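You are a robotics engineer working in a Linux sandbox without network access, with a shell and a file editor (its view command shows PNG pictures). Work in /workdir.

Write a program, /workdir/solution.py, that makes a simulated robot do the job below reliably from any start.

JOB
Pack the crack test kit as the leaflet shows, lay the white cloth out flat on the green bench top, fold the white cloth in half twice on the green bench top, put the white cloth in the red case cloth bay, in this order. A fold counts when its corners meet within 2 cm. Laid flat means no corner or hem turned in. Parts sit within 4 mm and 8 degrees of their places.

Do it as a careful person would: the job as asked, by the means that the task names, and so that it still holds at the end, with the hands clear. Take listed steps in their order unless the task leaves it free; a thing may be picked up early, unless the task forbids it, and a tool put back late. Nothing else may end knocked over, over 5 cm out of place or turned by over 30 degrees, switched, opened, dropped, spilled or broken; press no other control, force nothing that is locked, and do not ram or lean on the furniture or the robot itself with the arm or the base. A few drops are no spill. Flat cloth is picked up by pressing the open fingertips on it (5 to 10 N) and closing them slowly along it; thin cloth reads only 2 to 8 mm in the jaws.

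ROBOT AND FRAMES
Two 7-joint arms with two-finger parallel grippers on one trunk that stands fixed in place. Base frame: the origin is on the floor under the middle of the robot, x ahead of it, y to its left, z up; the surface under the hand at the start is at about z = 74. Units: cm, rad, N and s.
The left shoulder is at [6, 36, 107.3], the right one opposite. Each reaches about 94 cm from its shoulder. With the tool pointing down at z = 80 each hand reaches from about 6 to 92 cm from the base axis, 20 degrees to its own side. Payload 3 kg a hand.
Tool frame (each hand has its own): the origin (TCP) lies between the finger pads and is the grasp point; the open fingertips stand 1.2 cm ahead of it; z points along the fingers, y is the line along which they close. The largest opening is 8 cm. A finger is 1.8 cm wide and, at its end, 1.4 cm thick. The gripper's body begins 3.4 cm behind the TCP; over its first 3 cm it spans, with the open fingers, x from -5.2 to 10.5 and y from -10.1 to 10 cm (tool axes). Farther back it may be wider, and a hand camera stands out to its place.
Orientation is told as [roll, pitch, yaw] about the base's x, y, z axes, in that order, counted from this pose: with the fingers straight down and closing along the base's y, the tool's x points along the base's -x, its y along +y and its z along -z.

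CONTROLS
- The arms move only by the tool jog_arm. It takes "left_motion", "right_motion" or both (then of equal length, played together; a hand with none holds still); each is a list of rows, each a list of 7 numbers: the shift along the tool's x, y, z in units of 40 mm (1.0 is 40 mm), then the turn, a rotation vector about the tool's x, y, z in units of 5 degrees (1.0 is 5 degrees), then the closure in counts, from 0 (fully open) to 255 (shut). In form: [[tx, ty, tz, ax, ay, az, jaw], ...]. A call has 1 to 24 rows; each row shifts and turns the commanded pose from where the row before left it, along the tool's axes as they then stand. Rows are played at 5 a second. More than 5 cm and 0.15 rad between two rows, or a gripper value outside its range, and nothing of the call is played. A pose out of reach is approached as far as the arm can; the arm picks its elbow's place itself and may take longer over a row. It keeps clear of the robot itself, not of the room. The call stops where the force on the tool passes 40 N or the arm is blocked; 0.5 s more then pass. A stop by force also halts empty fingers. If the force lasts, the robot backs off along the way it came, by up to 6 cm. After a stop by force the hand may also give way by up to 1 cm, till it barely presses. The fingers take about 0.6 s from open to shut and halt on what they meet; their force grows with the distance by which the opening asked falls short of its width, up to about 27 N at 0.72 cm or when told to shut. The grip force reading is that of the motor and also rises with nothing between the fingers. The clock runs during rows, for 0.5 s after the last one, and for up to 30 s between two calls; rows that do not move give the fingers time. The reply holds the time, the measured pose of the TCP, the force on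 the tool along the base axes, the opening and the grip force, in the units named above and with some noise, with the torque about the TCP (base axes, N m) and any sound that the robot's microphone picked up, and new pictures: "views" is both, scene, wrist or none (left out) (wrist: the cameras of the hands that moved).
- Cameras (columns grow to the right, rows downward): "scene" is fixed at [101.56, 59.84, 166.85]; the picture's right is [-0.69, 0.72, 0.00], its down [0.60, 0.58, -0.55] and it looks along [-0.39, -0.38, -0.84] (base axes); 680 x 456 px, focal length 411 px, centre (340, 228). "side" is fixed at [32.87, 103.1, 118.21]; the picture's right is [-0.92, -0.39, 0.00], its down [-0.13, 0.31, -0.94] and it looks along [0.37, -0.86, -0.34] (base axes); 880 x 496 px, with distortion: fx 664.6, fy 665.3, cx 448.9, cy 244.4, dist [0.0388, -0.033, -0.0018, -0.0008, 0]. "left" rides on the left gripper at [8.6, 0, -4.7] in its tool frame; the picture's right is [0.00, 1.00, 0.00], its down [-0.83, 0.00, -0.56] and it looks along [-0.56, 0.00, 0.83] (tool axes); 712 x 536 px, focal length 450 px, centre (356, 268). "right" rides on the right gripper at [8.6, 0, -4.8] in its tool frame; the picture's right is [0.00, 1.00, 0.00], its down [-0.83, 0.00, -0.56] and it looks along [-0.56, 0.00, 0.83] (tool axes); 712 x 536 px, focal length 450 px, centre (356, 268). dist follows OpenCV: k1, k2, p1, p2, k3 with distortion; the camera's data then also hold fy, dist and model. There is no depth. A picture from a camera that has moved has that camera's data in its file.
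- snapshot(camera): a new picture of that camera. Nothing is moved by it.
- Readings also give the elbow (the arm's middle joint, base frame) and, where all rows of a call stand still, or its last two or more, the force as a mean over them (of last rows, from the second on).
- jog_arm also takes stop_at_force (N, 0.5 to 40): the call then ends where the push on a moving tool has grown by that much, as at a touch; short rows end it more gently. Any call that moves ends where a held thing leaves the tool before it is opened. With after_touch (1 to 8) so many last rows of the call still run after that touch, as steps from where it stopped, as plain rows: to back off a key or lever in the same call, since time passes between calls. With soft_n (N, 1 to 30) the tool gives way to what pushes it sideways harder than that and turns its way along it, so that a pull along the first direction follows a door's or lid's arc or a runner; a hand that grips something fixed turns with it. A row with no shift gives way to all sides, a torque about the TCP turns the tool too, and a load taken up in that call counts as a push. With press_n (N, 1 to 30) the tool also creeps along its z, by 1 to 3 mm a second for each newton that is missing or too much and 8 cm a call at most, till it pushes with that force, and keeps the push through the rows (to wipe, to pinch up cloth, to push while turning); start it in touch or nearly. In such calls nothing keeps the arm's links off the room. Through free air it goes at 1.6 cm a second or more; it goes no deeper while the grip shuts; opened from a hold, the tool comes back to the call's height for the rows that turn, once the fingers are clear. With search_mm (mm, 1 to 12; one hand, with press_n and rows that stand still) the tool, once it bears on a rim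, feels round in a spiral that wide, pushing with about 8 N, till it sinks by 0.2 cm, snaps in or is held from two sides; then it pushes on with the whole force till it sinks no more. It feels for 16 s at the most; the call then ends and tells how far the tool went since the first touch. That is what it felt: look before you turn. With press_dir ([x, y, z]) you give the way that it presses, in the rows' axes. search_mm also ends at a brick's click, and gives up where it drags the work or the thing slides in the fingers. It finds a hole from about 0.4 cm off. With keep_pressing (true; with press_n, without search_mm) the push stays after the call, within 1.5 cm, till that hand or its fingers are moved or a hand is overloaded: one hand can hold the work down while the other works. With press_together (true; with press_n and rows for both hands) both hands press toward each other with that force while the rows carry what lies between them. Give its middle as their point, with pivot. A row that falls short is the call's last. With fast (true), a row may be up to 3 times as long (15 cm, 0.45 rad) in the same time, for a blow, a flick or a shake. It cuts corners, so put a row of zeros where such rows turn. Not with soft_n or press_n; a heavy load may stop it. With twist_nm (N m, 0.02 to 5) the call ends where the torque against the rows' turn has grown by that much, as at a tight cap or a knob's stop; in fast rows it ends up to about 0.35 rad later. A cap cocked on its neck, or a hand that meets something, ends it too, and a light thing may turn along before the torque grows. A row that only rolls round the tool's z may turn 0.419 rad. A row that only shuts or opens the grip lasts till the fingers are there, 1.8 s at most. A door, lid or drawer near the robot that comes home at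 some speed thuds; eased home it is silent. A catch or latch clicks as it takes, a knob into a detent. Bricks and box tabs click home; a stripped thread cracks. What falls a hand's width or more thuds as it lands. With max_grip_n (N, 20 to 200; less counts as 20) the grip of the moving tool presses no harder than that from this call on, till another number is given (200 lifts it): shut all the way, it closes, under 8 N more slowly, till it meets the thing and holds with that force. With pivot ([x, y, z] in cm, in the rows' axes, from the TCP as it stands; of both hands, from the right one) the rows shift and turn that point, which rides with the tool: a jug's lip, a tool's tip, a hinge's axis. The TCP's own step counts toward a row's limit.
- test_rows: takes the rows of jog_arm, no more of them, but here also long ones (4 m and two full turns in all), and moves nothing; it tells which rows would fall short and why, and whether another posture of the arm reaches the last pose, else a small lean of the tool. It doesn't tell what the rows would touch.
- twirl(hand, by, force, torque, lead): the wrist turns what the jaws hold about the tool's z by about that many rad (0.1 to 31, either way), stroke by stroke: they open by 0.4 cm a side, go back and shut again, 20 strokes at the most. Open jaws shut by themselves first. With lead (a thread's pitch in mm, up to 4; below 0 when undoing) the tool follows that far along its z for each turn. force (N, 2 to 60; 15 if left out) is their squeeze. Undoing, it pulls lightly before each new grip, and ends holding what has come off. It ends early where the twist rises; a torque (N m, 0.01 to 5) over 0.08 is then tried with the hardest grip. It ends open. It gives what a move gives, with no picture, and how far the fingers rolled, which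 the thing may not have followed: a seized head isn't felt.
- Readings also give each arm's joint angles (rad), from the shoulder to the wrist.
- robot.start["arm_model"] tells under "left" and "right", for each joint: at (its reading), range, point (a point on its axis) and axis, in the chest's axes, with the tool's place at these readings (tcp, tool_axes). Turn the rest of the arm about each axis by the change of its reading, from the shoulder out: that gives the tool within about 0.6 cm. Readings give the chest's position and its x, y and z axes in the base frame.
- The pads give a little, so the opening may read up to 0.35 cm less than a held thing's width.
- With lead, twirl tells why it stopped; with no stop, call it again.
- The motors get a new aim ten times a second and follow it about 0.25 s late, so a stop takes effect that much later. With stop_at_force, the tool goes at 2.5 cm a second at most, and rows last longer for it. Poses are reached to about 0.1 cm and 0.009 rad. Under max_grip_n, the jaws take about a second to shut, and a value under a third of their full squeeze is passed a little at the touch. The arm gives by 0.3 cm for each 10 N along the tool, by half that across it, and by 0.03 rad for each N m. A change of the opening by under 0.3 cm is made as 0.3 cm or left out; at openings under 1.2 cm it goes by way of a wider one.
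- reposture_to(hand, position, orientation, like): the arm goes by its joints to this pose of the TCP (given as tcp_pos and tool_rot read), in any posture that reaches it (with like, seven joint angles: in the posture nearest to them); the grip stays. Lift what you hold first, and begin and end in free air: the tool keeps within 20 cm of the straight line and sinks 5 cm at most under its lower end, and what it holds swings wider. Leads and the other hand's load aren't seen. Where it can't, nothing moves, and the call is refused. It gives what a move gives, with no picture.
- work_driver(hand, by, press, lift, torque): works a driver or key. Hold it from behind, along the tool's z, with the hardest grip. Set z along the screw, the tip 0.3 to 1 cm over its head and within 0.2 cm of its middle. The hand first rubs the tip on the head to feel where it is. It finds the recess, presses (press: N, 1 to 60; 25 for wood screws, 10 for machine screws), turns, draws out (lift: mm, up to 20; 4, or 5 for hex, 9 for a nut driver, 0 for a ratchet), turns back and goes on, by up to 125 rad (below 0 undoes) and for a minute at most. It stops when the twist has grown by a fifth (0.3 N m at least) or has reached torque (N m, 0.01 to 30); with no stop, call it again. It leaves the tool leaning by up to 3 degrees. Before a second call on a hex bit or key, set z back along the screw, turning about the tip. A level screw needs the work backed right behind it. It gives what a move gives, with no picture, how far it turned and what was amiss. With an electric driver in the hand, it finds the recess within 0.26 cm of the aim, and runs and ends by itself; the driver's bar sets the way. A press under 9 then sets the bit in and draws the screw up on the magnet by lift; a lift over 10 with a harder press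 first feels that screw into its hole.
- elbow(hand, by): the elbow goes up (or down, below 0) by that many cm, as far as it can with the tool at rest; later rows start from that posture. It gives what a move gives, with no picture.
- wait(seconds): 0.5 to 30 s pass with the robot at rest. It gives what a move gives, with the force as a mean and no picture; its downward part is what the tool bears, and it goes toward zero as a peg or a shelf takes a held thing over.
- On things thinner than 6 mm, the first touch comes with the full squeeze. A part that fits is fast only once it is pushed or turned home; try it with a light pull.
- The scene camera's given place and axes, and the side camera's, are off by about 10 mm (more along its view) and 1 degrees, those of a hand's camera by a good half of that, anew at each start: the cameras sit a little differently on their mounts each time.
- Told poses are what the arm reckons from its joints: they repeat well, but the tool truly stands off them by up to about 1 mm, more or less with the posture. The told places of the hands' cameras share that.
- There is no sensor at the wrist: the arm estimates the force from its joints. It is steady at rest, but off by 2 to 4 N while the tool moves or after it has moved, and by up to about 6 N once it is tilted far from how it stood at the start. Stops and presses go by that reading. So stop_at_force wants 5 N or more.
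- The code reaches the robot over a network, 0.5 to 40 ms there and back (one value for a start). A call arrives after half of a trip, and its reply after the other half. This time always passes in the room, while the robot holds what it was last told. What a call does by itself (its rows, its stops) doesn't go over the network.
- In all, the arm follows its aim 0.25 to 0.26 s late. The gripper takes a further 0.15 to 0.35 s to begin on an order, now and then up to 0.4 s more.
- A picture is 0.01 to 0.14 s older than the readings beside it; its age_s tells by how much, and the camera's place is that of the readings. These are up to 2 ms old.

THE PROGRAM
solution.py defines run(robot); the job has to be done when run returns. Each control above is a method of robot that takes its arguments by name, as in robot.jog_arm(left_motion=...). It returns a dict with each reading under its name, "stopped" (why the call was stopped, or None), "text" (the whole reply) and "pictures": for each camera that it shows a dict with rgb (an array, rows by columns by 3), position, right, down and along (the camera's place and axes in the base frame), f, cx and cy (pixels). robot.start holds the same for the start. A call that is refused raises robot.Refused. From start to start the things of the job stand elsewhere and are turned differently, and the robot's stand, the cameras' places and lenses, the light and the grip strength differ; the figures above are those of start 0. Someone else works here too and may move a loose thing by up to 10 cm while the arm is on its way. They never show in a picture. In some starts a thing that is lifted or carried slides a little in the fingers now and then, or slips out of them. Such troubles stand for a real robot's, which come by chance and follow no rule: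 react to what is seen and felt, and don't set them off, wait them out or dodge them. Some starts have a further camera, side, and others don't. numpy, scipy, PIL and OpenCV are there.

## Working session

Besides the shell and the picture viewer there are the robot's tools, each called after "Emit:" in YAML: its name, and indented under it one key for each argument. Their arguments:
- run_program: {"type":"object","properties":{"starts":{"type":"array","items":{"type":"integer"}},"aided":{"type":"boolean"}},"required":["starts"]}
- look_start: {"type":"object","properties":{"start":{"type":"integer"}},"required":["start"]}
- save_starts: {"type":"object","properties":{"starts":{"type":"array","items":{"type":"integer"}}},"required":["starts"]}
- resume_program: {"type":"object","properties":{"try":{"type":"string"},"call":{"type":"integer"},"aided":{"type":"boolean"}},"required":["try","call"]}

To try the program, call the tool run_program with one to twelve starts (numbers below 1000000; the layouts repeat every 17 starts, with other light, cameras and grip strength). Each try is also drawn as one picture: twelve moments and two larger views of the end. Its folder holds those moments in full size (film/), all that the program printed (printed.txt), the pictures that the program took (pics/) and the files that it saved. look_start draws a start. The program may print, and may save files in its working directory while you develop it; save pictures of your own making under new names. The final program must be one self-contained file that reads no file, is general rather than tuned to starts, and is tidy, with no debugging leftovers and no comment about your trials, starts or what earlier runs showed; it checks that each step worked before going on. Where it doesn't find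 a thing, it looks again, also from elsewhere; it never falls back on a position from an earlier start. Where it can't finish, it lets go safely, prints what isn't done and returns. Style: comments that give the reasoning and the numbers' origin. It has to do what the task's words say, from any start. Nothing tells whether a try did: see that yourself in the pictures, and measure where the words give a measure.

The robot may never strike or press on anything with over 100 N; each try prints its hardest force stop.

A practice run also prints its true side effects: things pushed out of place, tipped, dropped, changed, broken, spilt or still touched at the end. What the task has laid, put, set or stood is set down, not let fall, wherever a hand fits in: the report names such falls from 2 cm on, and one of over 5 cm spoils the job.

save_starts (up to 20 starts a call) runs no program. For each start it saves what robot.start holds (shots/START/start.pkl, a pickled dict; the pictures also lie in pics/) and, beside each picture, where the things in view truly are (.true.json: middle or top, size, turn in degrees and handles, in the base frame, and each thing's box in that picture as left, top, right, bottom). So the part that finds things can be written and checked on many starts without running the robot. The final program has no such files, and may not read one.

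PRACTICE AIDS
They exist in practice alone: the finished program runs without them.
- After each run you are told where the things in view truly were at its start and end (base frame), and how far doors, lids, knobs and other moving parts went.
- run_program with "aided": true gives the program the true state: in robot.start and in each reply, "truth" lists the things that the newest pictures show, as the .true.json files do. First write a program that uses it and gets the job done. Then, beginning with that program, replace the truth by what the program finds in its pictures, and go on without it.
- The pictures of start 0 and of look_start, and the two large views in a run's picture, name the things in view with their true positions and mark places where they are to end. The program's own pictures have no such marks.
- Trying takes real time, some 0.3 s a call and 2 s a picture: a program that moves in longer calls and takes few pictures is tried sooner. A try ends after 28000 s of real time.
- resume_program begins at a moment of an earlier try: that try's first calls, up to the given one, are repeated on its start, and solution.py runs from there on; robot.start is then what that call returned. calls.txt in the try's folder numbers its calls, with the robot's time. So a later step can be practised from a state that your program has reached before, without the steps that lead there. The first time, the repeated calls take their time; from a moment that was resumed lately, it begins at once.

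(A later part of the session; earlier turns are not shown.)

Emit:
run_program:
  starts: [17,18,20,21,22,24,25,26,27,28,30,31]
  aided: true

```text
start 17: the program ran to its end; ended at 178 s after 136 calls; force stops 0; side effects: none; picture: runs/012_start17/film.png
truly, at the start (base frame, cm): blue cleaner can middle [62.3, -3.9, 81.5], turned 177.0 degrees; red dye can middle [53.9, 6.2, 81.5], turned 50.0 degrees; white developer can middle [69.1, 4.5, 81.5], turned 162.0 degrees; inspection torch middle [83.4, 5.4, 79.6], turned -112.0 degrees; stand magnifier middle [79.1, 14.3, 76.3], turned 12.0 degrees; brass block brush middle [61.7, 12.3, 76.0], turned 2.0 degrees; white cloth middle [64.5, -20.3, 74.6], its own corners [[53.1, -20.0, 74.2], [47.1, -36.6, 74.1], [78.0, -23.4, 74.1], [82.1, -2.6, 74.1]], 54% lying open; green bench top top [70.5, 5.0, 74.0], turned -90.0 degrees; red case cloth bay top [55.9, 38.8, 74.4], turned -90.0 degrees; red case middle [60.5, 35.0, 76.4], turned -90.0 degrees
truly, at the end (base frame, cm): blue cleaner can middle [72.4, 45.4, 81.9], turned 154.0 degrees; red dye can middle [72.4, 35.9, 81.9], turned 50.0 degrees; white developer can middle [72.4, 26.4, 81.9], turned 162.0 degrees; inspection torch middle [64.6, 23.7, 80.0], turned -112.0 degrees; stand magnifier middle [58.4, 23.6, 76.7], turned -68.0 degrees; brass block brush middle [49.5, 23.6, 76.5], turned -90.0 degrees; white cloth middle [64.5, -20.3, 74.6], its own corners [[53.1, -20.0, 74.2], [47.1, -36.6, 74.1], [78.0, -23.4, 74.1], [82.1, -2.6, 74.1]], 54% lying open; green bench top top [70.5, 5.0, 74.0], turned -90.0 degrees; red case cloth bay top [55.9, 38.8, 74.4], turned -90.0 degrees; red case middle [60.5, 35.0, 76.4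], turned -90.0 degrees
blue cleaner can t 21.5 cost 0.31 [62.3 -3.9 87.3] yaw -0.10 -0.50 tilt 0.00
   lifted [62.3 -3.9 76. ] 4.88
   carry foot z 91.0
   hover 3 [-0.01 -0.01 -0.02] 4.88
  [34] t=45.8 STOP stopped in row 18 (left hand): the force on the tool changed by as much as was asked; the commanded pose now lies on the row's line, as far along as the tool go
   left 0.01
   put [0.03 0.   0.  ]
red dye can t 51.5 cost 0.09 [53.9  6.2 87.3] yaw -0.70 -0.70 tilt 0.00
   lifted [53.9  6.2 76.1] 4.88
   carry foot z 80.5
   hover 2 [-0.02  0.02 -0.05] 4.88
  [53] t=70.6 STOP stopped in row 18 (left hand): the force on the tool changed by as much as was asked; the commanded pose now lies on the row's line, as far along as the tool go
   left 0.06
   put [0.03 0.   0.  ]
white developer can t 75.8 cost 0.14 [69.1  4.5 87.3] yaw -0.70 -0.70 tilt 0.00
   lifted [69.   4.4 75.9] 4.88
   carry foot z 80.5
   hover 1 [ 0.02 -0.05 -0.  ] 4.88
  [71] t=92.9 STOP stopped in row 18 (left hand): the force on the tool changed by as much as was asked; the commanded pose now lies on the row's line, as far along as the tool go
   left 0.10
   put [0.03 0.   0.  ]
inspection torch t 98.1 cost 0.66 [83.4  5.4 83.7] yaw -0.30 -0.30 tilt 0.30
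   lifted [83.3  5.3 76. ] 2.38
   carry foot z 80.5
   hover 2 [0.03 0.12 0.04] 2.38
  [90] t=115.5 STOP stopped in row 11 (left hand): the force on the tool changed by as much as was asked; the commanded pose now lies on the row's line, as far along as the tool go
   left 0.11
   put [0.03 0.12 0.  ]
stand magnifier t 121.3 cost 3.06 [79.1 14.3 77.7] yaw 0.90 -0.50 tilt 0.45
   lifted [79.2 14.3 75.9] 2.96
   carry foot z 88.0
   hover 3 [ 0.07 -0.1  -0.01] 2.96
  [110] t=142.7 STOP stopped in row 11 (left hand): the force on the tool changed by as much as was asked; the commanded pose now lies on the row's line, as far along as the tool go
   left 0.05
   put [0.03 0.02 0.  ]
brass block brush t 148.6 cost 2.78 [61.7 12.3 77.6] yaw 1.61 0.00 tilt -0.30
   lifted [61.5 12.2 75.9] 2.57
   carry foot z 80.5
   hover 3 [-0.    0.04 -0.02] 2.57
  [132] t=171.5 STOP stopped in row 11 (left hand): the force on the tool changed by as much as was asked; the commanded pose now lies on the row's line, as far along as the tool go
   left 0.15
   put [-0.08  0.02  0.1 ]

start 18: the program ran to its end; ended at 163 s after 127 calls; force stops 0; side effects: none; picture: runs/012_start18/film.png
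truly, at the start (base frame, cm): blue cleaner can middle [44.2, 1.9, 81.5], turned -177.0 degrees; red dye can middle [59.7, -5.0, 81.5], turned -22.0 degrees; white developer can middle [68.3, -8.5, 81.5], turned -19.0 degrees; inspection torch middle [53.0, -16.0, 79.6], turned 59.0 degrees; stand magnifier middle [66.2, 4.3, 76.3], turned -122.0 degrees; brass block brush middle [40.2, -16.1, 76.0], turned -31.0 degrees; white cloth middle [55.8, -35.0, 74.6], its own corners [[45.0, -31.4, 74.2], [34.5, -45.6, 74.1], [67.9, -41.7, 74.1], [77.8, -23.0, 74.1]], 54% lying open; green bench top top [65.5, -5.0, 74.0], turned -90.0 degrees; red case cloth bay top [50.9, 28.8, 74.4], turned -90.0 degrees; red case middle [55.5, 25.0, 76.4], turned -90.0 degrees; test kit leaflet middle [84.6, 33.9, 87.3], turned -90.0 degrees
truly, at the end (base frame, cm): blue cleaner can middle [67.4, 35.4, 81.9], turned -177.0 degrees; red dye can middle [67.5, 25.9, 81.9], turned -22.0 degrees; white developer can middle [67.4, 16.4, 81.9], turned -19.0 degrees; inspection torch middle [59.6, 13.6, 80.0], turned 82.0 degrees; stand magnifier middle [53.4, 13.6, 76.7], turned 39.0 degrees; brass block brush middle [44.5, 13.6, 76.5], turned 90.0 degrees; white cloth middle [55.8, -35.0, 74.6], its own corners [[45.0, -31.4, 74.2], [34.5, -45.6, 74.1], [67.9, -41.7, 74.1], [77.8, -23.0, 74.1]], 54% lying open; green bench top top [65.5, -5.0, 74.0], turned -90.0 degrees; red case cloth bay top [50.9, 28.8, 74.4], turned -90.0 degrees; red case middle [55.5, 25.0, 76.4], turned -90.0 degrees
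blue cleaner can t 20.7 cost 0.02 [44.2  1.9 87.3] yaw -0.70 -0.70 tilt 0.00
   lifted [44.1  1.9 76. ] 4.86
   carry foot z 80.5
   hover 1 [ 0.01  0.05 -0.01] 4.86
  [30] t=39.2 STOP stopped in row 18 (left hand): the force on the tool changed by as much as was asked; the commanded pose now lies on the row's line, as far along as the tool go
   left 0.06
   put [0.03 0.   0.  ]
red dye can t 44.7 cost 0.03 [59.7 -5.  87.3] yaw -0.70 -0.70 tilt 0.00
   lifted [59.7 -5.  76. ] 4.86
   carry foot z 80.5
   hover 3 [ 0.06 -0.06  0.02] 4.86
  [50] t=63.2 STOP stopped in row 18 (left hand): the force on the tool changed by as much as was asked; the commanded pose now lies on the row's line, as far along as the tool go
   left 0.16
   put [0.13 0.   0.  ]
white developer can t 68.5 cost 0.05 [68.3 -8.5 87.3] yaw -0.70 -0.70 tilt 0.00
   lifted [68.3 -8.5 76. ] 4.89
   carry foot z 80.5
   hover 2 [-0.06 -0.12  0.01] 4.89
  [69] t=86.0 STOP stopped in row 18 (left hand): the force on the tool changed by as much as was asked; the commanded pose now lies on the row's line, as far along as the tool go
   left 0.12
   put [0.03 0.   0.  ]
inspection torch t 90.8 cost 0.94 [ 53.  -16.   83.7] yaw -0.70 -0.30 tilt 0.30
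   lifted [ 53. -16.  76.] 2.35
   carry foot z 80.5
   hover 0 [ 0.05 -0.03  0.02] 2.35
  [86] t=106.2 STOP stopped in row 11 (left hand): the force on the tool changed by as much as was asked; the commanded pose now lies on the row's line, as far along as the tool go
   left 0.19
   put [0.03 0.02 0.  ]
stand magnifier t 111.5 cost 3.25 [66.2  4.3 77.7] yaw -3.70 -0.90 tilt 0.30
   lifted [66.2  4.3 76. ] 2.97
   carry foot z 88.0
   hover 1 [-0.02 -0.09 -0.08] 2.97
  [105] t=134.6 STOP stopped in row 11 (left hand): the force on the tool changed by as much as was asked; the commanded pose now lies on the row's line, as far along as the tool go
   left 0.07
   put [0.03 0.02 0.  ]
brass block brush t 139.9 cost 1.27 [ 40.2 -16.1  77.6] yaw -2.11 0.00 tilt 0.00
   lifted [ 40.2 -16.   76. ] 2.54
   carry foot z 80.5
   hover 1 [-0.16 -0.03 -0.03] 2.54
  [123] t=157.5 STOP stopped in row 10 (left hand): the force on the tool changed by as much as was asked; the commanded pose now lies on the row's line, as far along as the tool go
   left 0.26
   put [-0.08  0.02  0.1 ]

start 20: the program ran to its end; ended at 147 s after 120 calls; force stops 0; side effects: none; picture: runs/012_start20/film.png
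truly, at the start (base frame, cm): blue cleaner can middle [37.2, -11.1, 81.5], turned 73.0 degrees; red dye can middle [57.2, -3.4, 81.5], turned 30.0 degrees; white developer can middle [56.6, -12.1, 81.5], turned -7.0 degrees; inspection torch middle [71.7, -6.1, 79.6], turned 84.0 degrees; stand magnifier middle [49.1, -3.9, 76.3], turned -22.0 degrees; brass block brush middle [43.0, -17.3, 76.0], turned -88.0 degrees; white cloth middle [51.9, -35.9, 74.6], its own corners [[40.6, -33.9, 74.2], [32.3, -49.5, 74.1], [64.8, -41.0, 74.1], [71.9, -21.0, 74.1]], 54% lying open; red case cloth bay top [45.9, 23.8, 74.4], turned -90.0 degrees; red case middle [50.5, 20.0, 76.4], turned -90.0 degrees; test kit leaflet middle [79.0, 28.4, 87.3], turned -90.0 degrees
truly, at the end (base frame, cm): blue cleaner can middle [62.4, 30.4, 81.9], turned 73.0 degrees; red dye can middle [62.4, 21.0, 81.9], turned 30.0 degrees; white developer can middle [62.4, 11.4, 81.9], turned -7.0 degrees; inspection torch middle [54.6, 8.6, 80.0], turned 95.0 degrees; stand magnifier middle [48.4, 8.6, 76.7], turned -11.0 degrees; brass block brush middle [39.6, 8.6, 76.4], turned -90.0 degrees; white cloth middle [51.9, -35.9, 74.6], its own corners [[40.6, -33.9, 74.2], [32.3, -49.5, 74.1], [64.8, -41.0, 74.1], [71.9, -21.0, 74.1]], 54% lying open; green bench top top [60.5, -10.0, 74.0], turned -90.0 degrees; red case cloth bay top [45.9, 23.8, 74.4], turned -90.0 degrees; red case middle [50.5, 20.0, 76.4], turned -90.0 degrees
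blue cleaner can t 19.5 cost 0.05 [ 37.2 -11.1  87.3] yaw -0.90 -0.90 tilt 0.00
   lifted [ 37.1 -11.1  76. ] 4.8
   carry foot z 80.5
   hover 0 [ 0.03 -0.08  0.02] 4.8
  [29] t=37.6 STOP stopped in row 18 (left hand): the force on the tool changed by as much as was asked; the commanded pose now lies on the row's line, as far along as the tool go
   left 0.05
   put [0.03 0.   0.  ]
red dye can t 43.5 cost 0.03 [57.2 -3.4 87.3] yaw -0.70 -0.70 tilt 0.00
   lifted [57.2 -3.4 75.9] 4.87
   carry foot z 80.5
   hover 0 [0.01 0.06 0.01] 4.87
  [46] t=59.4 STOP stopped in row 18 (left hand): the force on the tool changed by as much as was asked; the commanded pose now lies on the row's line, as far along as the tool go
   left 0.06
   put [0.03 0.1  0.  ]
white developer can t 64.6 cost 0.04 [ 56.6 -12.1  87.3] yaw -0.70 -0.70 tilt 0.00
   lifted [ 56.6 -12.2  76. ] 4.8
   carry foot z 80.5
   hover 0 [ 0.   -0.04  0.05] 4.8
  [63] t=80.3 STOP stopped in row 18 (left hand): the force on the tool changed by as much as was asked; the commanded pose now lies on the row's line, as far along as the tool go
   left 0.12
   put [0.03 0.   0.  ]
inspection torch t 84.8 cost 0.78 [71.7 -6.1 83.7] yaw -0.50 -0.30 tilt 0.30
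   lifted [71.7 -6.1 75.9] 2.35
   carry foot z 80.5
   hover 0 [-0.03  0.02 -0.02] 2.35
  [80] t=99.6 STOP stopped in row 11 (left hand): the force on the tool changed by as much as was asked; the commanded pose now lies on the row's line, as far along as the tool go
   left 0.05
   put [0.03 0.02 0.  ]
stand magnifier t 104.8 cost 1.53 [49.1 -3.9 77.7] yaw -1.10 -0.90 tilt 0.30
   lifted [49.1 -3.9 76. ] 2.95
   carry foot z 82.0
   hover 0 [ 0.06 -0.07  0.03] 2.95
  [97] t=119.5 STOP stopped in row 11 (left hand): the force on the tool changed by as much as was asked; the commanded pose now lies on the row's line, as far along as the tool go
   left 0.04
   put [0.03 0.02 0.  ]
brass block brush t 124.4 cost 0.60 [ 43.  -17.3  77.6] yaw 0.03 0.00 tilt 0.00
   lifted [ 42.9 -17.4  76. ] 2.54
   carry foot z 80.5
   hover 2 [-0.02  0.05  0.03] 2.54
  [116] t=141.3 STOP stopped in row 11 (left hand): the force on the tool changed by as much as was asked; the commanded pose now lies on the row's line, as far along as the tool go
   left 0.12
   put [0.02 0.02 0.  ]

start 21: the program ran to its end; ended at 148 s after 120 calls; force stops 0; side effects: none; picture: runs/012_start21/film.png
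truly, at the start (base frame, cm): blue cleaner can middle [42.8, -0.1, 81.5], turned 172.0 degrees; red dye can middle [51.5, 7.1, 81.5], turned 2.0 degrees; white developer can middle [62.9, 5.4, 81.5], turned 22.0 degrees; inspection torch middle [75.2, 5.0, 79.6], turned -5.0 degrees; stand magnifier middle [64.2, -1.6, 76.3], turned -1.0 degrees; brass block brush middle [52.8, -4.5, 76.0], turned -30.0 degrees; white cloth middle [62.6, -30.4, 74.6], its own corners [[51.7, -26.7, 74.2], [41.2, -40.9, 74.1], [74.6, -37.3, 74.1], [84.5, -18.4, 74.1]], 54% lying open; green bench top top [65.5, 0.0, 74.0], turned -90.0 degrees; red case cloth bay top [50.9, 33.8, 74.4], turned -90.0 degrees; red case middle [55.5, 30.0, 76.4], turned -90.0 degrees; test kit leaflet middle [86.5, 30.5, 87.3], turned -93.0 degrees
truly, at the end (base frame, cm): blue cleaner can middle [67.4, 40.5, 81.9], turned 149.0 degrees; red dye can middle [67.4, 31.0, 81.9], turned 1.0 degrees; white developer can middle [67.4, 21.5, 81.9], turned 22.0 degrees; inspection torch middle [59.6, 18.6, 80.0], turned -5.0 degrees; stand magnifier middle [53.4, 18.6, 76.7], turned -1.0 degrees; brass block brush middle [49.6, -2.2, 75.3], turned -28.0 degrees; white cloth middle [62.6, -30.4, 74.6], its own corners [[51.7, -26.7, 74.2], [41.2, -40.9, 74.1], [74.6, -37.3, 74.1], [84.5, -18.4, 74.1]], 54% lying open; green bench top top [65.5, 0.0, 74.0], turned -90.0 degrees; red case cloth bay top [50.9, 33.8, 74.4], turned -90.0 degrees; red case middle [55.5, 30.0, 76.4], turned -90.0 degrees
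blue cleaner can t 20.4 cost 0.29 [42.8 -0.1 87.3] yaw -0.30 -0.70 tilt 0.00
   lifted [42.8  0.  75.9] 4.83
   carry foot z 91.0
   hover 1 [-0.    0.08 -0.01] 4.83
  [31] t=41.8 STOP stopped in row 18 (left hand): the force on the tool changed by as much as was asked; the commanded pose now lies on the row's line, as far along as the tool go
   left 0.06
   put [0.03 0.1  0.  ]
red dye can t 47.3 cost 0.08 [51.5  7.1 87.3] yaw -0.70 -0.70 tilt 0.00
   lifted [51.5  7.2 76. ] 4.86
   carry foot z 80.5
   hover 0 [-0.03  0.07 -0.02] 4.86
  [48] t=63.9 STOP stopped in row 18 (left hand): the force on the tool changed by as much as was asked; the commanded pose now lies on the row's line, as far along as the tool go
   left 0.02
   put [0.03 0.1  0.  ]
white developer can t 68.8 cost 0.12 [62.9  5.4 87.3] yaw -0.70 -0.70 tilt 0.00
   lifted [62.8  5.5 76. ] 4.86
   carry foot z 80.5
   hover 1 [-0.02  0.13 -0.03] 4.86
  [66] t=85.4 STOP stopped in row 18 (left hand): the force on the tool changed by as much as was asked; the commanded pose now lies on the row's line, as far along as the tool go
   left 0.08
   put [0.03 0.1  0.  ]
inspection torch t 90.2 cost 0.67 [75.2  5.  83.7] yaw -0.30 -0.30 tilt 0.30
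   lifted [75.2  5.  76. ] 2.34
   carry foot z 80.5
   hover 0 [0.01 0.07 0.04] 2.34
  [83] t=105.5 STOP stopped in row 11 (left hand): the force on the tool changed by as much as was asked; the commanded pose now lies on the row's line, as far along as the tool go
   left 0.07
   put [0.03 0.02 0.  ]
stand magnifier t 111.3 cost 3.07 [64.2 -1.6 77.7] yaw -0.70 -0.70 tilt 0.30
   lifted [64.2 -1.6 76. ] 2.94
   carry foot z 83.5
   hover 0 [0.06 0.05 0.01] 2.94
  [100] t=127.4 STOP stopped in row 11 (left hand): the force on the tool changed by as much as was asked; the commanded pose now lies on the row's line, as far along as the tool go
   left 0.03
   put [0.03 0.02 0.  ]
brass block brush t 132.7 cost 1.06 [52.8 -4.5 77.6] yaw 1.05 0.00 tilt 0.00
   lifted [52.7 -4.5 75.9] 2.55
   carry foot z 80.5
  [114] t=144.8 STOP stopped in row 5 (left hand): the held thing left the tool; the commanded pose is now the measured one
!! lost {'name': 'brass block brush', 'centre': [49.6, -2.2, 75.3], 'size': [2.6, 8.0, 4.0], 'yaw': -28.0, 'tilt': 90, 'foot_top_z': [74.0, 76.6]}
!! not upright {'name': 'brass block brush', 'centre': [49.6, -2.2, 75.3], 'size': [2.6, 8.0, 4.0], 'yaw': -28.0, 'tilt': 90, 'foot_top_z': [74.0, 76.6]}

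start 22: the program ran to its end; ended at 164 s after 132 calls; force stops 0; side effects: none; picture: runs/012_start22/film.png
truly, at the start (base frame, cm): blue cleaner can middle [61.9, 8.2, 81.5], turned 164.0 degrees; red dye can middle [66.8, -1.0, 81.5], turned 25.0 degrees; white developer can middle [44.6, 1.7, 81.5], turned 43.0 degrees; inspection torch middle [54.7, 10.8, 79.6], turned -81.0 degrees; stand magnifier middle [38.5, 15.0, 76.3], turned -17.0 degrees; brass block brush middle [46.7, 11.2, 76.0], turned 71.0 degrees; white cloth middle [59.8, -27.9, 74.6], its own corners [[48.9, -24.7, 74.2], [38.7, -38.7, 74.1], [72.0, -34.5, 74.1], [81.5, -15.5, 74.1]], 53% lying open; green bench top top [65.5, 5.0, 74.0], turned -90.0 degrees; red case cloth bay top [50.9, 38.8, 74.4], turned -90.0 degrees; red case middle [55.5, 35.0, 76.4], turned -90.0 degrees; test kit leaflet middle [85.0, 34.4, 87.3], turned -89.0 degrees
truly, at the end (base frame, cm): blue cleaner can middle [67.4, 45.4, 81.9], turned 165.0 degrees; red dye can middle [67.4, 35.9, 81.9], turned 25.0 degrees; white developer can middle [67.4, 26.4, 81.9], turned 43.0 degrees; inspection torch middle [59.6, 23.6, 80.0], turned -81.0 degrees; stand magnifier middle [53.4, 23.6, 76.7], turned -85.0 degrees; brass block brush middle [44.6, 23.6, 76.4], turned 90.0 degrees; white cloth middle [59.8, -27.9, 74.6], its own corners [[48.9, -24.7, 74.2], [38.7, -38.7, 74.1], [72.0, -34.5, 74.1], [81.5, -15.5, 74.1]], 53% lying open; green bench top top [65.5, 5.0, 74.0], turned -90.0 degrees; red case cloth bay top [50.9, 38.8, 74.4], turned -90.0 degrees; red case middle [55.5, 35.0, 76.4], turned -90.0 degrees
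OP stopped in row 18 (left hand): the force on the tool changed by as much as was asked; the commanded pose now lies on the row's line, as far along as the tool go
   left 0.04
   put [0.03 0.1  0.  ]
red dye can t 47.6 cost 0.09 [66.8 -1.  87.3] yaw -0.70 -0.70 tilt 0.00
   lifted [66.7 -1.  76. ] 4.86
   carry foot z 80.5
   hover 1 [ 0.02 -0.05 -0.05] 4.86
  [50] t=65.3 STOP stopped in row 18 (left hand): the force on the tool changed by as much as was asked; the commanded pose now lies on the row's line, as far along as the tool go
   left 0.08
   put [0.03 0.   0.  ]
white developer can t 70.8 cost 0.02 [44.6  1.7 87.3] yaw -0.70 -0.70 tilt 0.00
   lifted [44.5  1.7 76. ] 4.83
   carry foot z 88.0
   hover 3 [-0.07  0.04  0.  ] 4.83
  [71] t=91.5 STOP stopped in row 18 (left hand): the force on the tool changed by as much as was asked; the commanded pose now lies on the row's line, as far along as the tool go
   left 0.08
   put [0.03 0.   0.  ]
inspection torch t 96.4 cost 0.72 [54.7 10.8 83.7] yaw -0.30 -0.30 tilt 0.30
   lifted [54.6 10.9 76. ] 2.34
   carry foot z 80.5
   hover 0 [-0.04  0.07  0.05] 2.34
  [88] t=111.4 STOP stopped in row 11 (left hand): the force on the tool changed by as much as was asked; the commanded pose now lies on the row's line, as far along as the tool go
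   left 0.07
   put [0.03 0.02 0.  ]
stand magnifier t 117.0 cost 3.20 [38.5 15.  77.7] yaw -1.10 -2.30 tilt -0.30
   lifted [38.5 15.  75.9] 2.94
   carry foot z 80.5
   hover 3 [-0.04 -0.04 -0.01] 2.94
  [108] t=133.4 STOP stopped in row 3 (left hand): the force on the tool changed by as much as was asked; the commanded pose now lies on the row's line, as far along as the tool got
   left 1.98
  [110] t=137.5 STOP stopped in row 2 (left hand): it sank and bears again, or is held from two sides; the commanded pose is now the measured one
   search -0.010000000000002451 01, 107.31]
chest axes: [[1.0, 0.0, 0.0], [0.0, 1.0, 0.0], [0.0, 0.0, 1.0]]
stopped in row 2 (left hand): it sank and bears again, or is held from two sides; the commanded pose is now the measured one
   put [0.03 0.02 0.  ]
brass block brush t 143.2 cost 0.33 [46.7 11.2 77.6] yaw -0.33 0.00 tilt 0.00
   lifted [46.7 11.2 76. ] 2.53
   carry foot z 80.5
   hover 1 [ 0.02 -0.04 -0.04] 2.53
  [128] t=158.2 STOP stopped in row 11 (left hand): the force on the tool changed by as much as was asked; the commanded pose now lies on the row's line, as far along as the tool go
   left 0.05
   put [0.02 0.02 0.  ]

start 24: the program ran to its end; ended at 162 s after 127 calls; force stops 0; side effects: none; picture: runs/012_start24/film.png
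truly, at the start (base frame, cm): blue cleaner can middle [54.9, -1.2, 81.5], turned 86.0 degrees; red dye can middle [69.6, -4.2, 81.5], turned 13.0 degrees; white developer can middle [69.9, 4.8, 81.5], turned 13.0 degrees; inspection torch middle [62.4, 0.1, 79.6], turned -160.0 degrees; stand magnifier middle [77.1, -6.0, 76.3], turned -165.0 degrees; brass block brush middle [45.8, 2.7, 76.0], turned -33.0 degrees; white cloth middle [61.4, -36.5, 74.6], its own corners [[50.0, -37.2, 74.2], [45.7, -54.3, 74.1], [75.2, -38.2, 74.1], [77.2, -17.1, 74.1]], 54% lying open; green bench top top [65.5, -5.0, 74.0], turned -90.0 degrees; red case cloth bay top [50.9, 28.8, 74.4], turned -90.0 degrees; red case middle [55.5, 25.0, 76.4], turned -90.0 degrees; test kit leaflet middle [83.9, 32.5, 87.3], turned -91.0 degrees
truly, at the end (base frame, cm): blue cleaner can middle [67.4, 35.4, 81.9], turned 86.0 degrees; red dye can middle [67.4, 25.9, 81.9], turned 14.0 degrees; white developer can middle [67.4, 16.5, 81.9], turned 2.0 degrees; inspection torch middle [59.6, 13.6, 80.0], turned -148.0 degrees; stand magnifier middle [53.4, 13.6, 76.7], turned -176.0 degrees; brass block brush middle [44.6, 13.6, 76.5], turned -90.0 degrees; white cloth middle [61.4, -36.5, 74.6], its own corners [[50.0, -37.2, 74.2], [45.7, -54.3, 74.1], [75.2, -38.2, 74.1], [77.2, -17.1, 74.1]], 54% lying open; green bench top top [65.5, -5.0, 74.0], turned -90.0 degrees; red case cloth bay top [50.9, 28.8, 74.4], turned -90.0 degrees; red case middle [55.5, 25.0, 76.4], turned -90.0 degrees
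blue cleaner can t 20.8 cost 0.03 [54.9 -1.2 87.3] yaw -0.70 -0.70 tilt 0.00
   lifted [54.9 -1.2 76. ] 4.82
   carry foot z 80.5
   hover 0 [ 0.03  0.02 -0.05] 4.82
  [29] t=38.9 STOP stopped in row 18 (left hand): the force on the tool changed by as much as was asked; the commanded pose now lies on the row's line, as far along as the tool go
   left 0.06
   put [0.03 0.   0.  ]
red dye can t 44.6 cost 0.08 [69.6 -4.2 87.3] yaw -0.70 -0.70 tilt 0.00
   lifted [69.6 -4.2 76. ] 4.82
   carry foot z 91.0
   hover 3 [ 0.04  0.   -0.02] 4.82
  [49] t=64.9 STOP stopped in row 18 (left hand): the force on the tool changed by as much as was asked; the commanded pose now lies on the row's line, as far along as the tool go
   left 0.14
   put [0.03 0.   0.  ]
white developer can t 70.5 cost 0.15 [69.9  4.8 87.3] yaw -0.50 -0.70 tilt 0.00
   lifted [69.8  4.8 76. ] 4.86
   carry foot z 80.5
   hover 0 [-0.05  0.    0.06] 4.86
  [66] t=86.6 STOP stopped in row 18 (left hand): the force on the tool changed by as much as was asked; the commanded pose now lies on the row's line, as far along as the tool go
   left 0.10
   put [0.03 0.1  0.  ]
inspection torch t 91.9 cost 0.76 [62.4  0.1 83.7] yaw -0.50 -0.30 tilt 0.30
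   lifted [62.3  0.1 76. ] 2.35
   carry foot z 80.5
   hover 0 [-0.04  0.07 -0.09] 2.35
  [83] t=106.7 STOP stopped in row 11 (left hand): the force on the tool changed by as much as was asked; the commanded pose now lies on the row's line, as far along as the tool go
   left 0.02
   put [0.03 0.02 0.  ]
stand magnifier t 112.3 cost 1.54 [77.1 -6.  77.7] yaw -0.70 -0.90 tilt 0.30
   lifted [77.  -6.1 75.9] 2.9
   carry foot z 88.0
   hover 2 [-0.   -0.   -0.08] 2.9
  [102] t=131.5 STOP stopped in row 11 (left hand): the force on the tool changed by as much as was asked; the commanded pose now lies on the row's line, as far along as the tool go
   left 0.13
   put [0.03 0.02 0.  ]
brass block brush t 136.8 cost 1.01 [45.8  2.7 77.6] yaw 0.99 0.00 tilt 0.00
   lifted [45.8  2.7 76. ] 2.53
   carry foot z 80.5
   hover 3 [-0.06 -0.02  0.01] 2.53
  [123] t=156.4 STOP stopped in row 10 (left hand): the force on the tool changed by as much as was asked; the commanded pose now lies on the row's line, as far along as the tool go
   left 0.27
   put [0.02 0.02 0.1 ]

start 25: the program ran to its end; ended at 157 s after 127 calls; force stops 0; side effects: none; picture: runs/012_start25/film.png
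truly, at the start (base frame, cm): blue cleaner can middle [53.9, 13.1, 81.5], turned 120.0 degrees; red dye can middle [63.8, 7.8, 81.5], turned -47.0 degrees; white developer can middle [62.3, -0.2, 81.5], turned -178.0 degrees; inspection torch middle [72.0, 5.9, 79.6], turned -177.0 degrees; stand magnifier middle [77.5, -2.4, 76.3], turned 78.0 degrees; brass block brush middle [50.5, 0.2, 76.0], turned 30.0 degrees; white cloth middle [65.1, -22.1, 74.6], its own corners [[53.8, -20.7, 74.2], [46.1, -36.3, 74.1], [78.3, -26.7, 74.1], [84.5, -6.4, 74.1]], 53% lying open; green bench top top [75.5, 5.0, 74.0], turned -90.0 degrees; red case cloth bay top [60.9, 38.8, 74.4], turned -90.0 degrees; red case middle [65.5, 35.0, 76.4], turned -90.0 degrees
truly, at the end (base frame, cm): blue cleaner can middle [77.5, 45.4, 81.9], turned 120.0 degrees; red dye can middle [77.4, 35.9, 81.9], turned -47.0 degrees; white developer can middle [77.4, 26.4, 81.9], turned -178.0 degrees; inspection torch middle [69.6, 23.7, 80.0], turned -177.0 degrees; stand magnifier middle [63.4, 23.6, 76.7], turned 89.0 degrees; brass block brush middle [54.5, 23.5, 76.6], turned 90.0 degrees; white cloth middle [65.1, -22.1, 74.6], its own corners [[53.8, -20.7, 74.2], [46.1, -36.3, 74.1], [78.3, -26.7, 74.1], [84.5, -6.4, 74.1]], 53% lying open; green bench top top [75.5, 5.0, 74.0], turned -90.0 degrees; red case cloth bay top [60.9, 38.8, 74.4], turned -90.0 degrees; red case middle [65.5, 35.0, 76.4], turned -90.0 degrees; test kit leaflet middle [96.7, 30.7, 87.3], turned -91.0 degrees
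blue cleaner can t 20.3 cost 0.03 [53.9 13.1 87.3] yaw -0.50 -0.50 tilt 0.00
   lifted [53.8 13.1 76. ] 4.83
   carry foot z 80.5
   hover 0 [ 0.01 -0.    0.04] 4.83
   left -0.08
   put [0.13 0.   0.  ]
red dye can t 43.6 cost 0.28 [63.8  7.8 87.3] yaw -0.90 -0.90 tilt 0.00
   lifted [63.8  7.9 75.9] 4.86
   carry foot z 80.5
   hover 0 [0.01 0.   0.02] 4.86
  [46] t=59.9 STOP stopped in row 18 (left hand): the force on the tool changed by as much as was asked; the commanded pose now lies on the row's line, as far along as the tool go
   left -0.07
   put [0.03 0.   0.  ]
white developer can t 64.9 cost 0.08 [62.3 -0.2 87.3] yaw -0.70 -0.70 tilt 0.00
   lifted [62.3 -0.2 76. ] 4.86
   carry foot z 86.5
   hover 1 [-0.06  0.06  0.02] 4.86
  [64] t=83.0 STOP stopped in row 18 (left hand): the force on the tool changed by as much as was asked; the commanded pose now lies on the row's line, as far along as the tool go
   left 0.09
   put [0.03 0.   0.  ]
inspection torch t 87.5 cost 0.69 [72.   5.9 83.7] yaw -0.30 -0.30 tilt 0.30
   lifted [71.9  5.9 76. ] 2.37
   carry foot z 80.5
   hover 3 [0.07 0.05 0.02] 2.37
  [85] t=105.3 STOP stopped in row 11 (left hand): the force on the tool changed by as much as was asked; the commanded pose now lies on the row's line, as far along as the tool go
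   left 0.06
   put [0.03 0.12 0.  ]
stand magnifier t 111.0 cost 1.36 [77.5 -2.4 77.7] yaw -0.30 -0.10 tilt 0.45
   lifted [77.5 -2.5 76. ] 3.01
   carry foot z 82.0
   hover 3 [ 0.09 -0.01  0.02] 3.01
  [105] t=130.0 STOP stopped in row 11 (left hand): the force on the tool changed by as much as was asked; the commanded pose now lies on the row's line, as far along as the tool go
   left 0.01
   put [0.03 0.02 0.  ]
brass block brush t 136.0 cost 0.63 [50.5  0.2 77.6] yaw -1.05 0.00 tilt 0.00
   lifted [50.4  0.2 76. ] 2.56
   carry foot z 80.5
   hover 1 [-0.07 -0.02 -0.01] 2.56
  [123] t=151.7 STOP stopped in row 11 (left hand): the force on the tool changed by as much as was asked; the commanded pose now lies on the row's line, as far along as the tool go
   left 0.17
   put [-0.08 -0.08  0.2 ]

start 26: the program ran to its end; ended at 152 s after 120 calls; force stops 0; side effects: none; picture: runs/012_start26/film.png
truly, at the start (base frame, cm): blue cleaner can middle [61.4, 10.8, 81.5], turned 91.0 degrees; red dye can middle [79.9, 11.9, 81.5], turned 121.0 degrees; white developer can middle [71.2, 11.0, 81.5], turned 120.0 degrees; inspection torch middle [88.5, 1.8, 79.6], turned -67.0 degrees; stand magnifier middle [67.5, 3.4, 76.3], turned 27.0 degrees; brass block brush middle [48.7, 9.9, 76.0], turned -102.0 degrees; white cloth middle [62.0, -27.2, 74.6], its own corners [[50.7, -25.7, 74.2], [43.2, -41.7, 74.1], [75.2, -31.6, 74.1], [81.2, -11.2, 74.1]], 54% lying open; green bench top top [70.5, 5.0, 74.0], turned -90.0 degrees; red case cloth bay top [55.9, 38.8, 74.4], turned -90.0 degrees; red case middle [60.5, 35.0, 76.4], turned -90.0 degrees
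truly, at the end (base frame, cm): blue cleaner can middle [72.4, 45.4, 81.9], turned 91.0 degrees; red dye can middle [72.4, 35.9, 81.9], turned 98.0 degrees; white developer can middle [72.4, 26.4, 81.9], turned 120.0 degrees; inspection torch middle [64.6, 23.6, 80.0], turned -79.0 degrees; stand magnifier middle [58.4, 23.6, 76.7], turned 27.0 degrees; brass block brush middle [49.6, 23.6, 76.5], turned -90.0 degrees; white cloth middle [62.0, -27.2, 74.6], its own corners [[50.7, -25.7, 74.2], [43.2, -41.7, 74.1], [75.2, -31.6, 74.1], [81.2, -11.2, 74.1]], 54% lying open; green bench top top [70.5, 5.0, 74.0], turned -90.0 degrees; red case cloth bay top [55.9, 38.8, 74.4], turned -90.0 degrees; red case middle [60.5, 35.0, 76.4], turned -90.0 degrees
blue cleaner can t 20.8 cost 0.04 [61.4 10.8 87.3] yaw -0.50 -0.50 tilt 0.00
   lifted [61.3 10.8 76. ] 4.84
   carry foot z 80.5
   hover 0 [-0.06  0.04  0.03] 4.84
  [29] t=38.4 STOP stopped in row 18 (left hand): the force on the tool changed by as much as was asked; the commanded pose now lies on the row's line, as far along as the tool go
   left 0.08
   put [0.03 0.   0.  ]
red dye can t 44.1 cost 0.24 [79.9 11.9 87.3] yaw -0.30 -0.70 tilt 0.00
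   lifted [79.9 11.9 76. ] 4.87
   carry foot z 80.5
   hover 0 [ 0.03 -0.03  0.01] 4.87
  [46] t=60.6 STOP stopped in row 18 (left hand): the force on the tool changed by as much as was asked; the commanded pose now lies on the row's line, as far along as the tool go
   left 0.02
   put [0.03 0.   0.  ]
white developer can t 66.0 cost 0.20 [71.2 11.  87.3] yaw -0.70 -0.70 tilt 0.00
   lifted [71.2 11.  76. ] 4.87
   carry foot z 80.5
   hover 0 [0.08 0.03 0.01] 4.87
  [63] t=81.5 STOP stopped in row 18 (left hand): the force on the tool changed by as much as was asked; the commanded pose now lies on the row's line, as far along as the tool go
   left 0.05
   put [0.03 0.   0.  ]
inspection torch t 86.2 cost 1.62 [88.5  1.8 83.7] yaw -0.30 -0.50 tilt 0.75
   lifted [88.5  1.8 76. ] 2.35
   carry foot z 80.5
   hover 1 [-0.03  0.04  0.05] 2.35
  [81] t=103.4 STOP stopped in row 11 (left hand): the force on the tool changed by as much as was asked; the commanded pose now lies on the row's line, as far along as the tool go
   left 0.02
   put [0.03 0.02 0.  ]
stand magnifier t 109.9 cost 2.25 [67.5  3.4 77.7] yaw -0.50 -0.50 tilt 0.45
   lifted [67.4  3.4 76. ] 2.99
   carry foot z 82.0
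   hover 0 [-0.02  0.03  0.07] 2.99
  [98] t=125.5 STOP stopped in row 11 (left hand): the force on the tool changed by as much as was asked; the commanded pose now lies on the row's line, as far along as the tool go
   left 0.07
   put [0.03 0.02 0.  ]
brass block brush t 131.4 cost 0.33 [48.7  9.9 77.6] yaw -0.21 0.00 tilt 0.00
   lifted [48.6 10.  76. ] 2.55
   carry foot z 80.5
   hover 1 [0.   0.02 0.02] 2.55
  [116] t=146.6 STOP stopped in row 11 (left hand): the force on the tool changed by as much as was asked; the commanded pose now lies on the row's line, as far along as the tool go
   left 0.07
   put [0.02 0.02 0.1 ]

start 27: the program ran to its end; ended at 201 s after 164 calls; force stops 1, the hardest at 40 N; side effects: none; picture: runs/012_start27/film.png
truly, at the start (base frame, cm): blue cleaner can middle [46.1, -1.8, 81.5], turned 44.0 degrees; red dye can middle [36.8, -11.2, 81.5], turned -18.0 degrees; white developer can middle [59.7, 1.7, 81.5], turned 50.0 degrees; inspection torch middle [45.9, 5.9, 79.6], turned 58.0 degrees; stand magnifier middle [54.5, -10.5, 76.3], turned 14.0 degrees; brass block brush middle [35.8, 2.9, 76.0], turned 47.0 degrees; white cloth middle [57.4, -35.6, 74.6], its own corners [[47.4, -29.9, 74.2], [34.4, -41.8, 74.1], [68.0, -44.5, 74.1], [81.2, -28.0, 74.1]], 54% lying open; green bench top top [60.5, -5.0, 74.0], turned -90.0 degrees; red case cloth bay top [45.9, 28.8, 74.4], turned -90.0 degrees; red case middle [50.5, 25.0, 76.4], turned -90.0 degrees; test kit leaflet middle [80.9, 36.3, 87.3], turned -90.0 degrees
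truly, at the end (base frame, cm): blue cleaner can middle [62.5, 35.4, 81.9], turned 44.0 degrees; red dye can middle [62.5, 25.9, 81.9], turned -18.0 degrees; white developer can middle [60.2, 18.1, 80.6], turned 46.0 degrees; inspection torch middle [55.5, 12.1, 79.3], turned -36.0 degrees; stand magnifier middle [48.4, 13.7, 76.7], turned 35.0 degrees; brass block brush middle [39.6, 13.6, 76.4], turned 90.0 degrees; white cloth middle [57.4, -35.6, 74.6], its own corners [[47.4, -29.9, 74.2], [34.4, -41.8, 74.1], [68.0, -44.5, 74.1], [81.2, -28.0, 74.1]], 54% lying open; green bench top top [60.5, -5.0, 74.0], turned -90.0 degrees; red case cloth bay top [45.9, 28.8, 74.4], turned -90.0 degrees; red case middle [50.5, 25.0, 76.4], turned -90.0 degrees
0, 1.0, 0.0001], [-0.0002, -0.0001, 1.0]]
stops so far: 1, the hardest at 40 N
   put [-2.17  1.7  -1.3 ]
inspection torch t 105.2 cost 1.02 [45.9  5.9 83.7] yaw -0.50 -0.10 tilt 0.30
   lifted [45.9  5.9 74.1] 2.26
   carry foot z 80.5
  [82] t=115.6 STOP stopped in row 7 (left hand): the held thing left the tool; the commanded pose is now the measured one
!! lost {'name': 'inspection torch', 'centre': [55.5, 12.1, 79.3], 'size': [3.2, 3.2, 11.2], 'yaw': -36.0, 'tilt': 109, 'foot_top_z': [75.3, 83.2]}
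inspection torch t 118.4 cost 1.70 [55.5 12.1 83.4] yaw -1.50 -1.70 tilt -0.30
   lifted [55.5 12.1 73.7] 0.0
   carry foot z 80.2
!! lost {'name': 'inspection torch', 'centre': [55.5, 12.1, 79.3], 'size': [3.2, 3.2, 11.2], 'yaw': -36.0, 'tilt': 109, 'foot_top_z': [75.3, 83.2]}
inspection torch t 132.0 cost 1.70 [55.5 12.1 83.4] yaw -1.50 -1.70 tilt -0.30
   lifted [55.5 12.1 73.7] 0.0
   carry foot z 80.2
!! lost {'name': 'inspection torch', 'centre': [55.5, 12.1, 79.3], 'size': [3.2, 3.2, 11.2], 'yaw': -36.0, 'tilt': 109, 'foot_top_z': [75.3, 83.2]}
inspection torch t 143.7 cost 1.70 [55.5 12.1 83.4] yaw -1.50 -1.70 tilt -0.30
   lifted [55.5 12.1 73.7] 0.0
   carry foot z 80.2
!! lost {'name': 'inspection torch', 'centre': [55.5, 12.1, 79.3], 'size': [3.2, 3.2, 11.2], 'yaw': -36.0, 'tilt': 109, 'foot_top_z': [75.3, 83.2]}
stand magnifier t 155.7 cost 0.89 [ 54.5 -10.5  77.7] yaw -0.70 -0.30 tilt 0.30
   lifted [ 54.5 -10.4  76.1] 3.03
   carry foot z 80.5
   hover 0 [-0.04 -0.03 -0.06] 3.01
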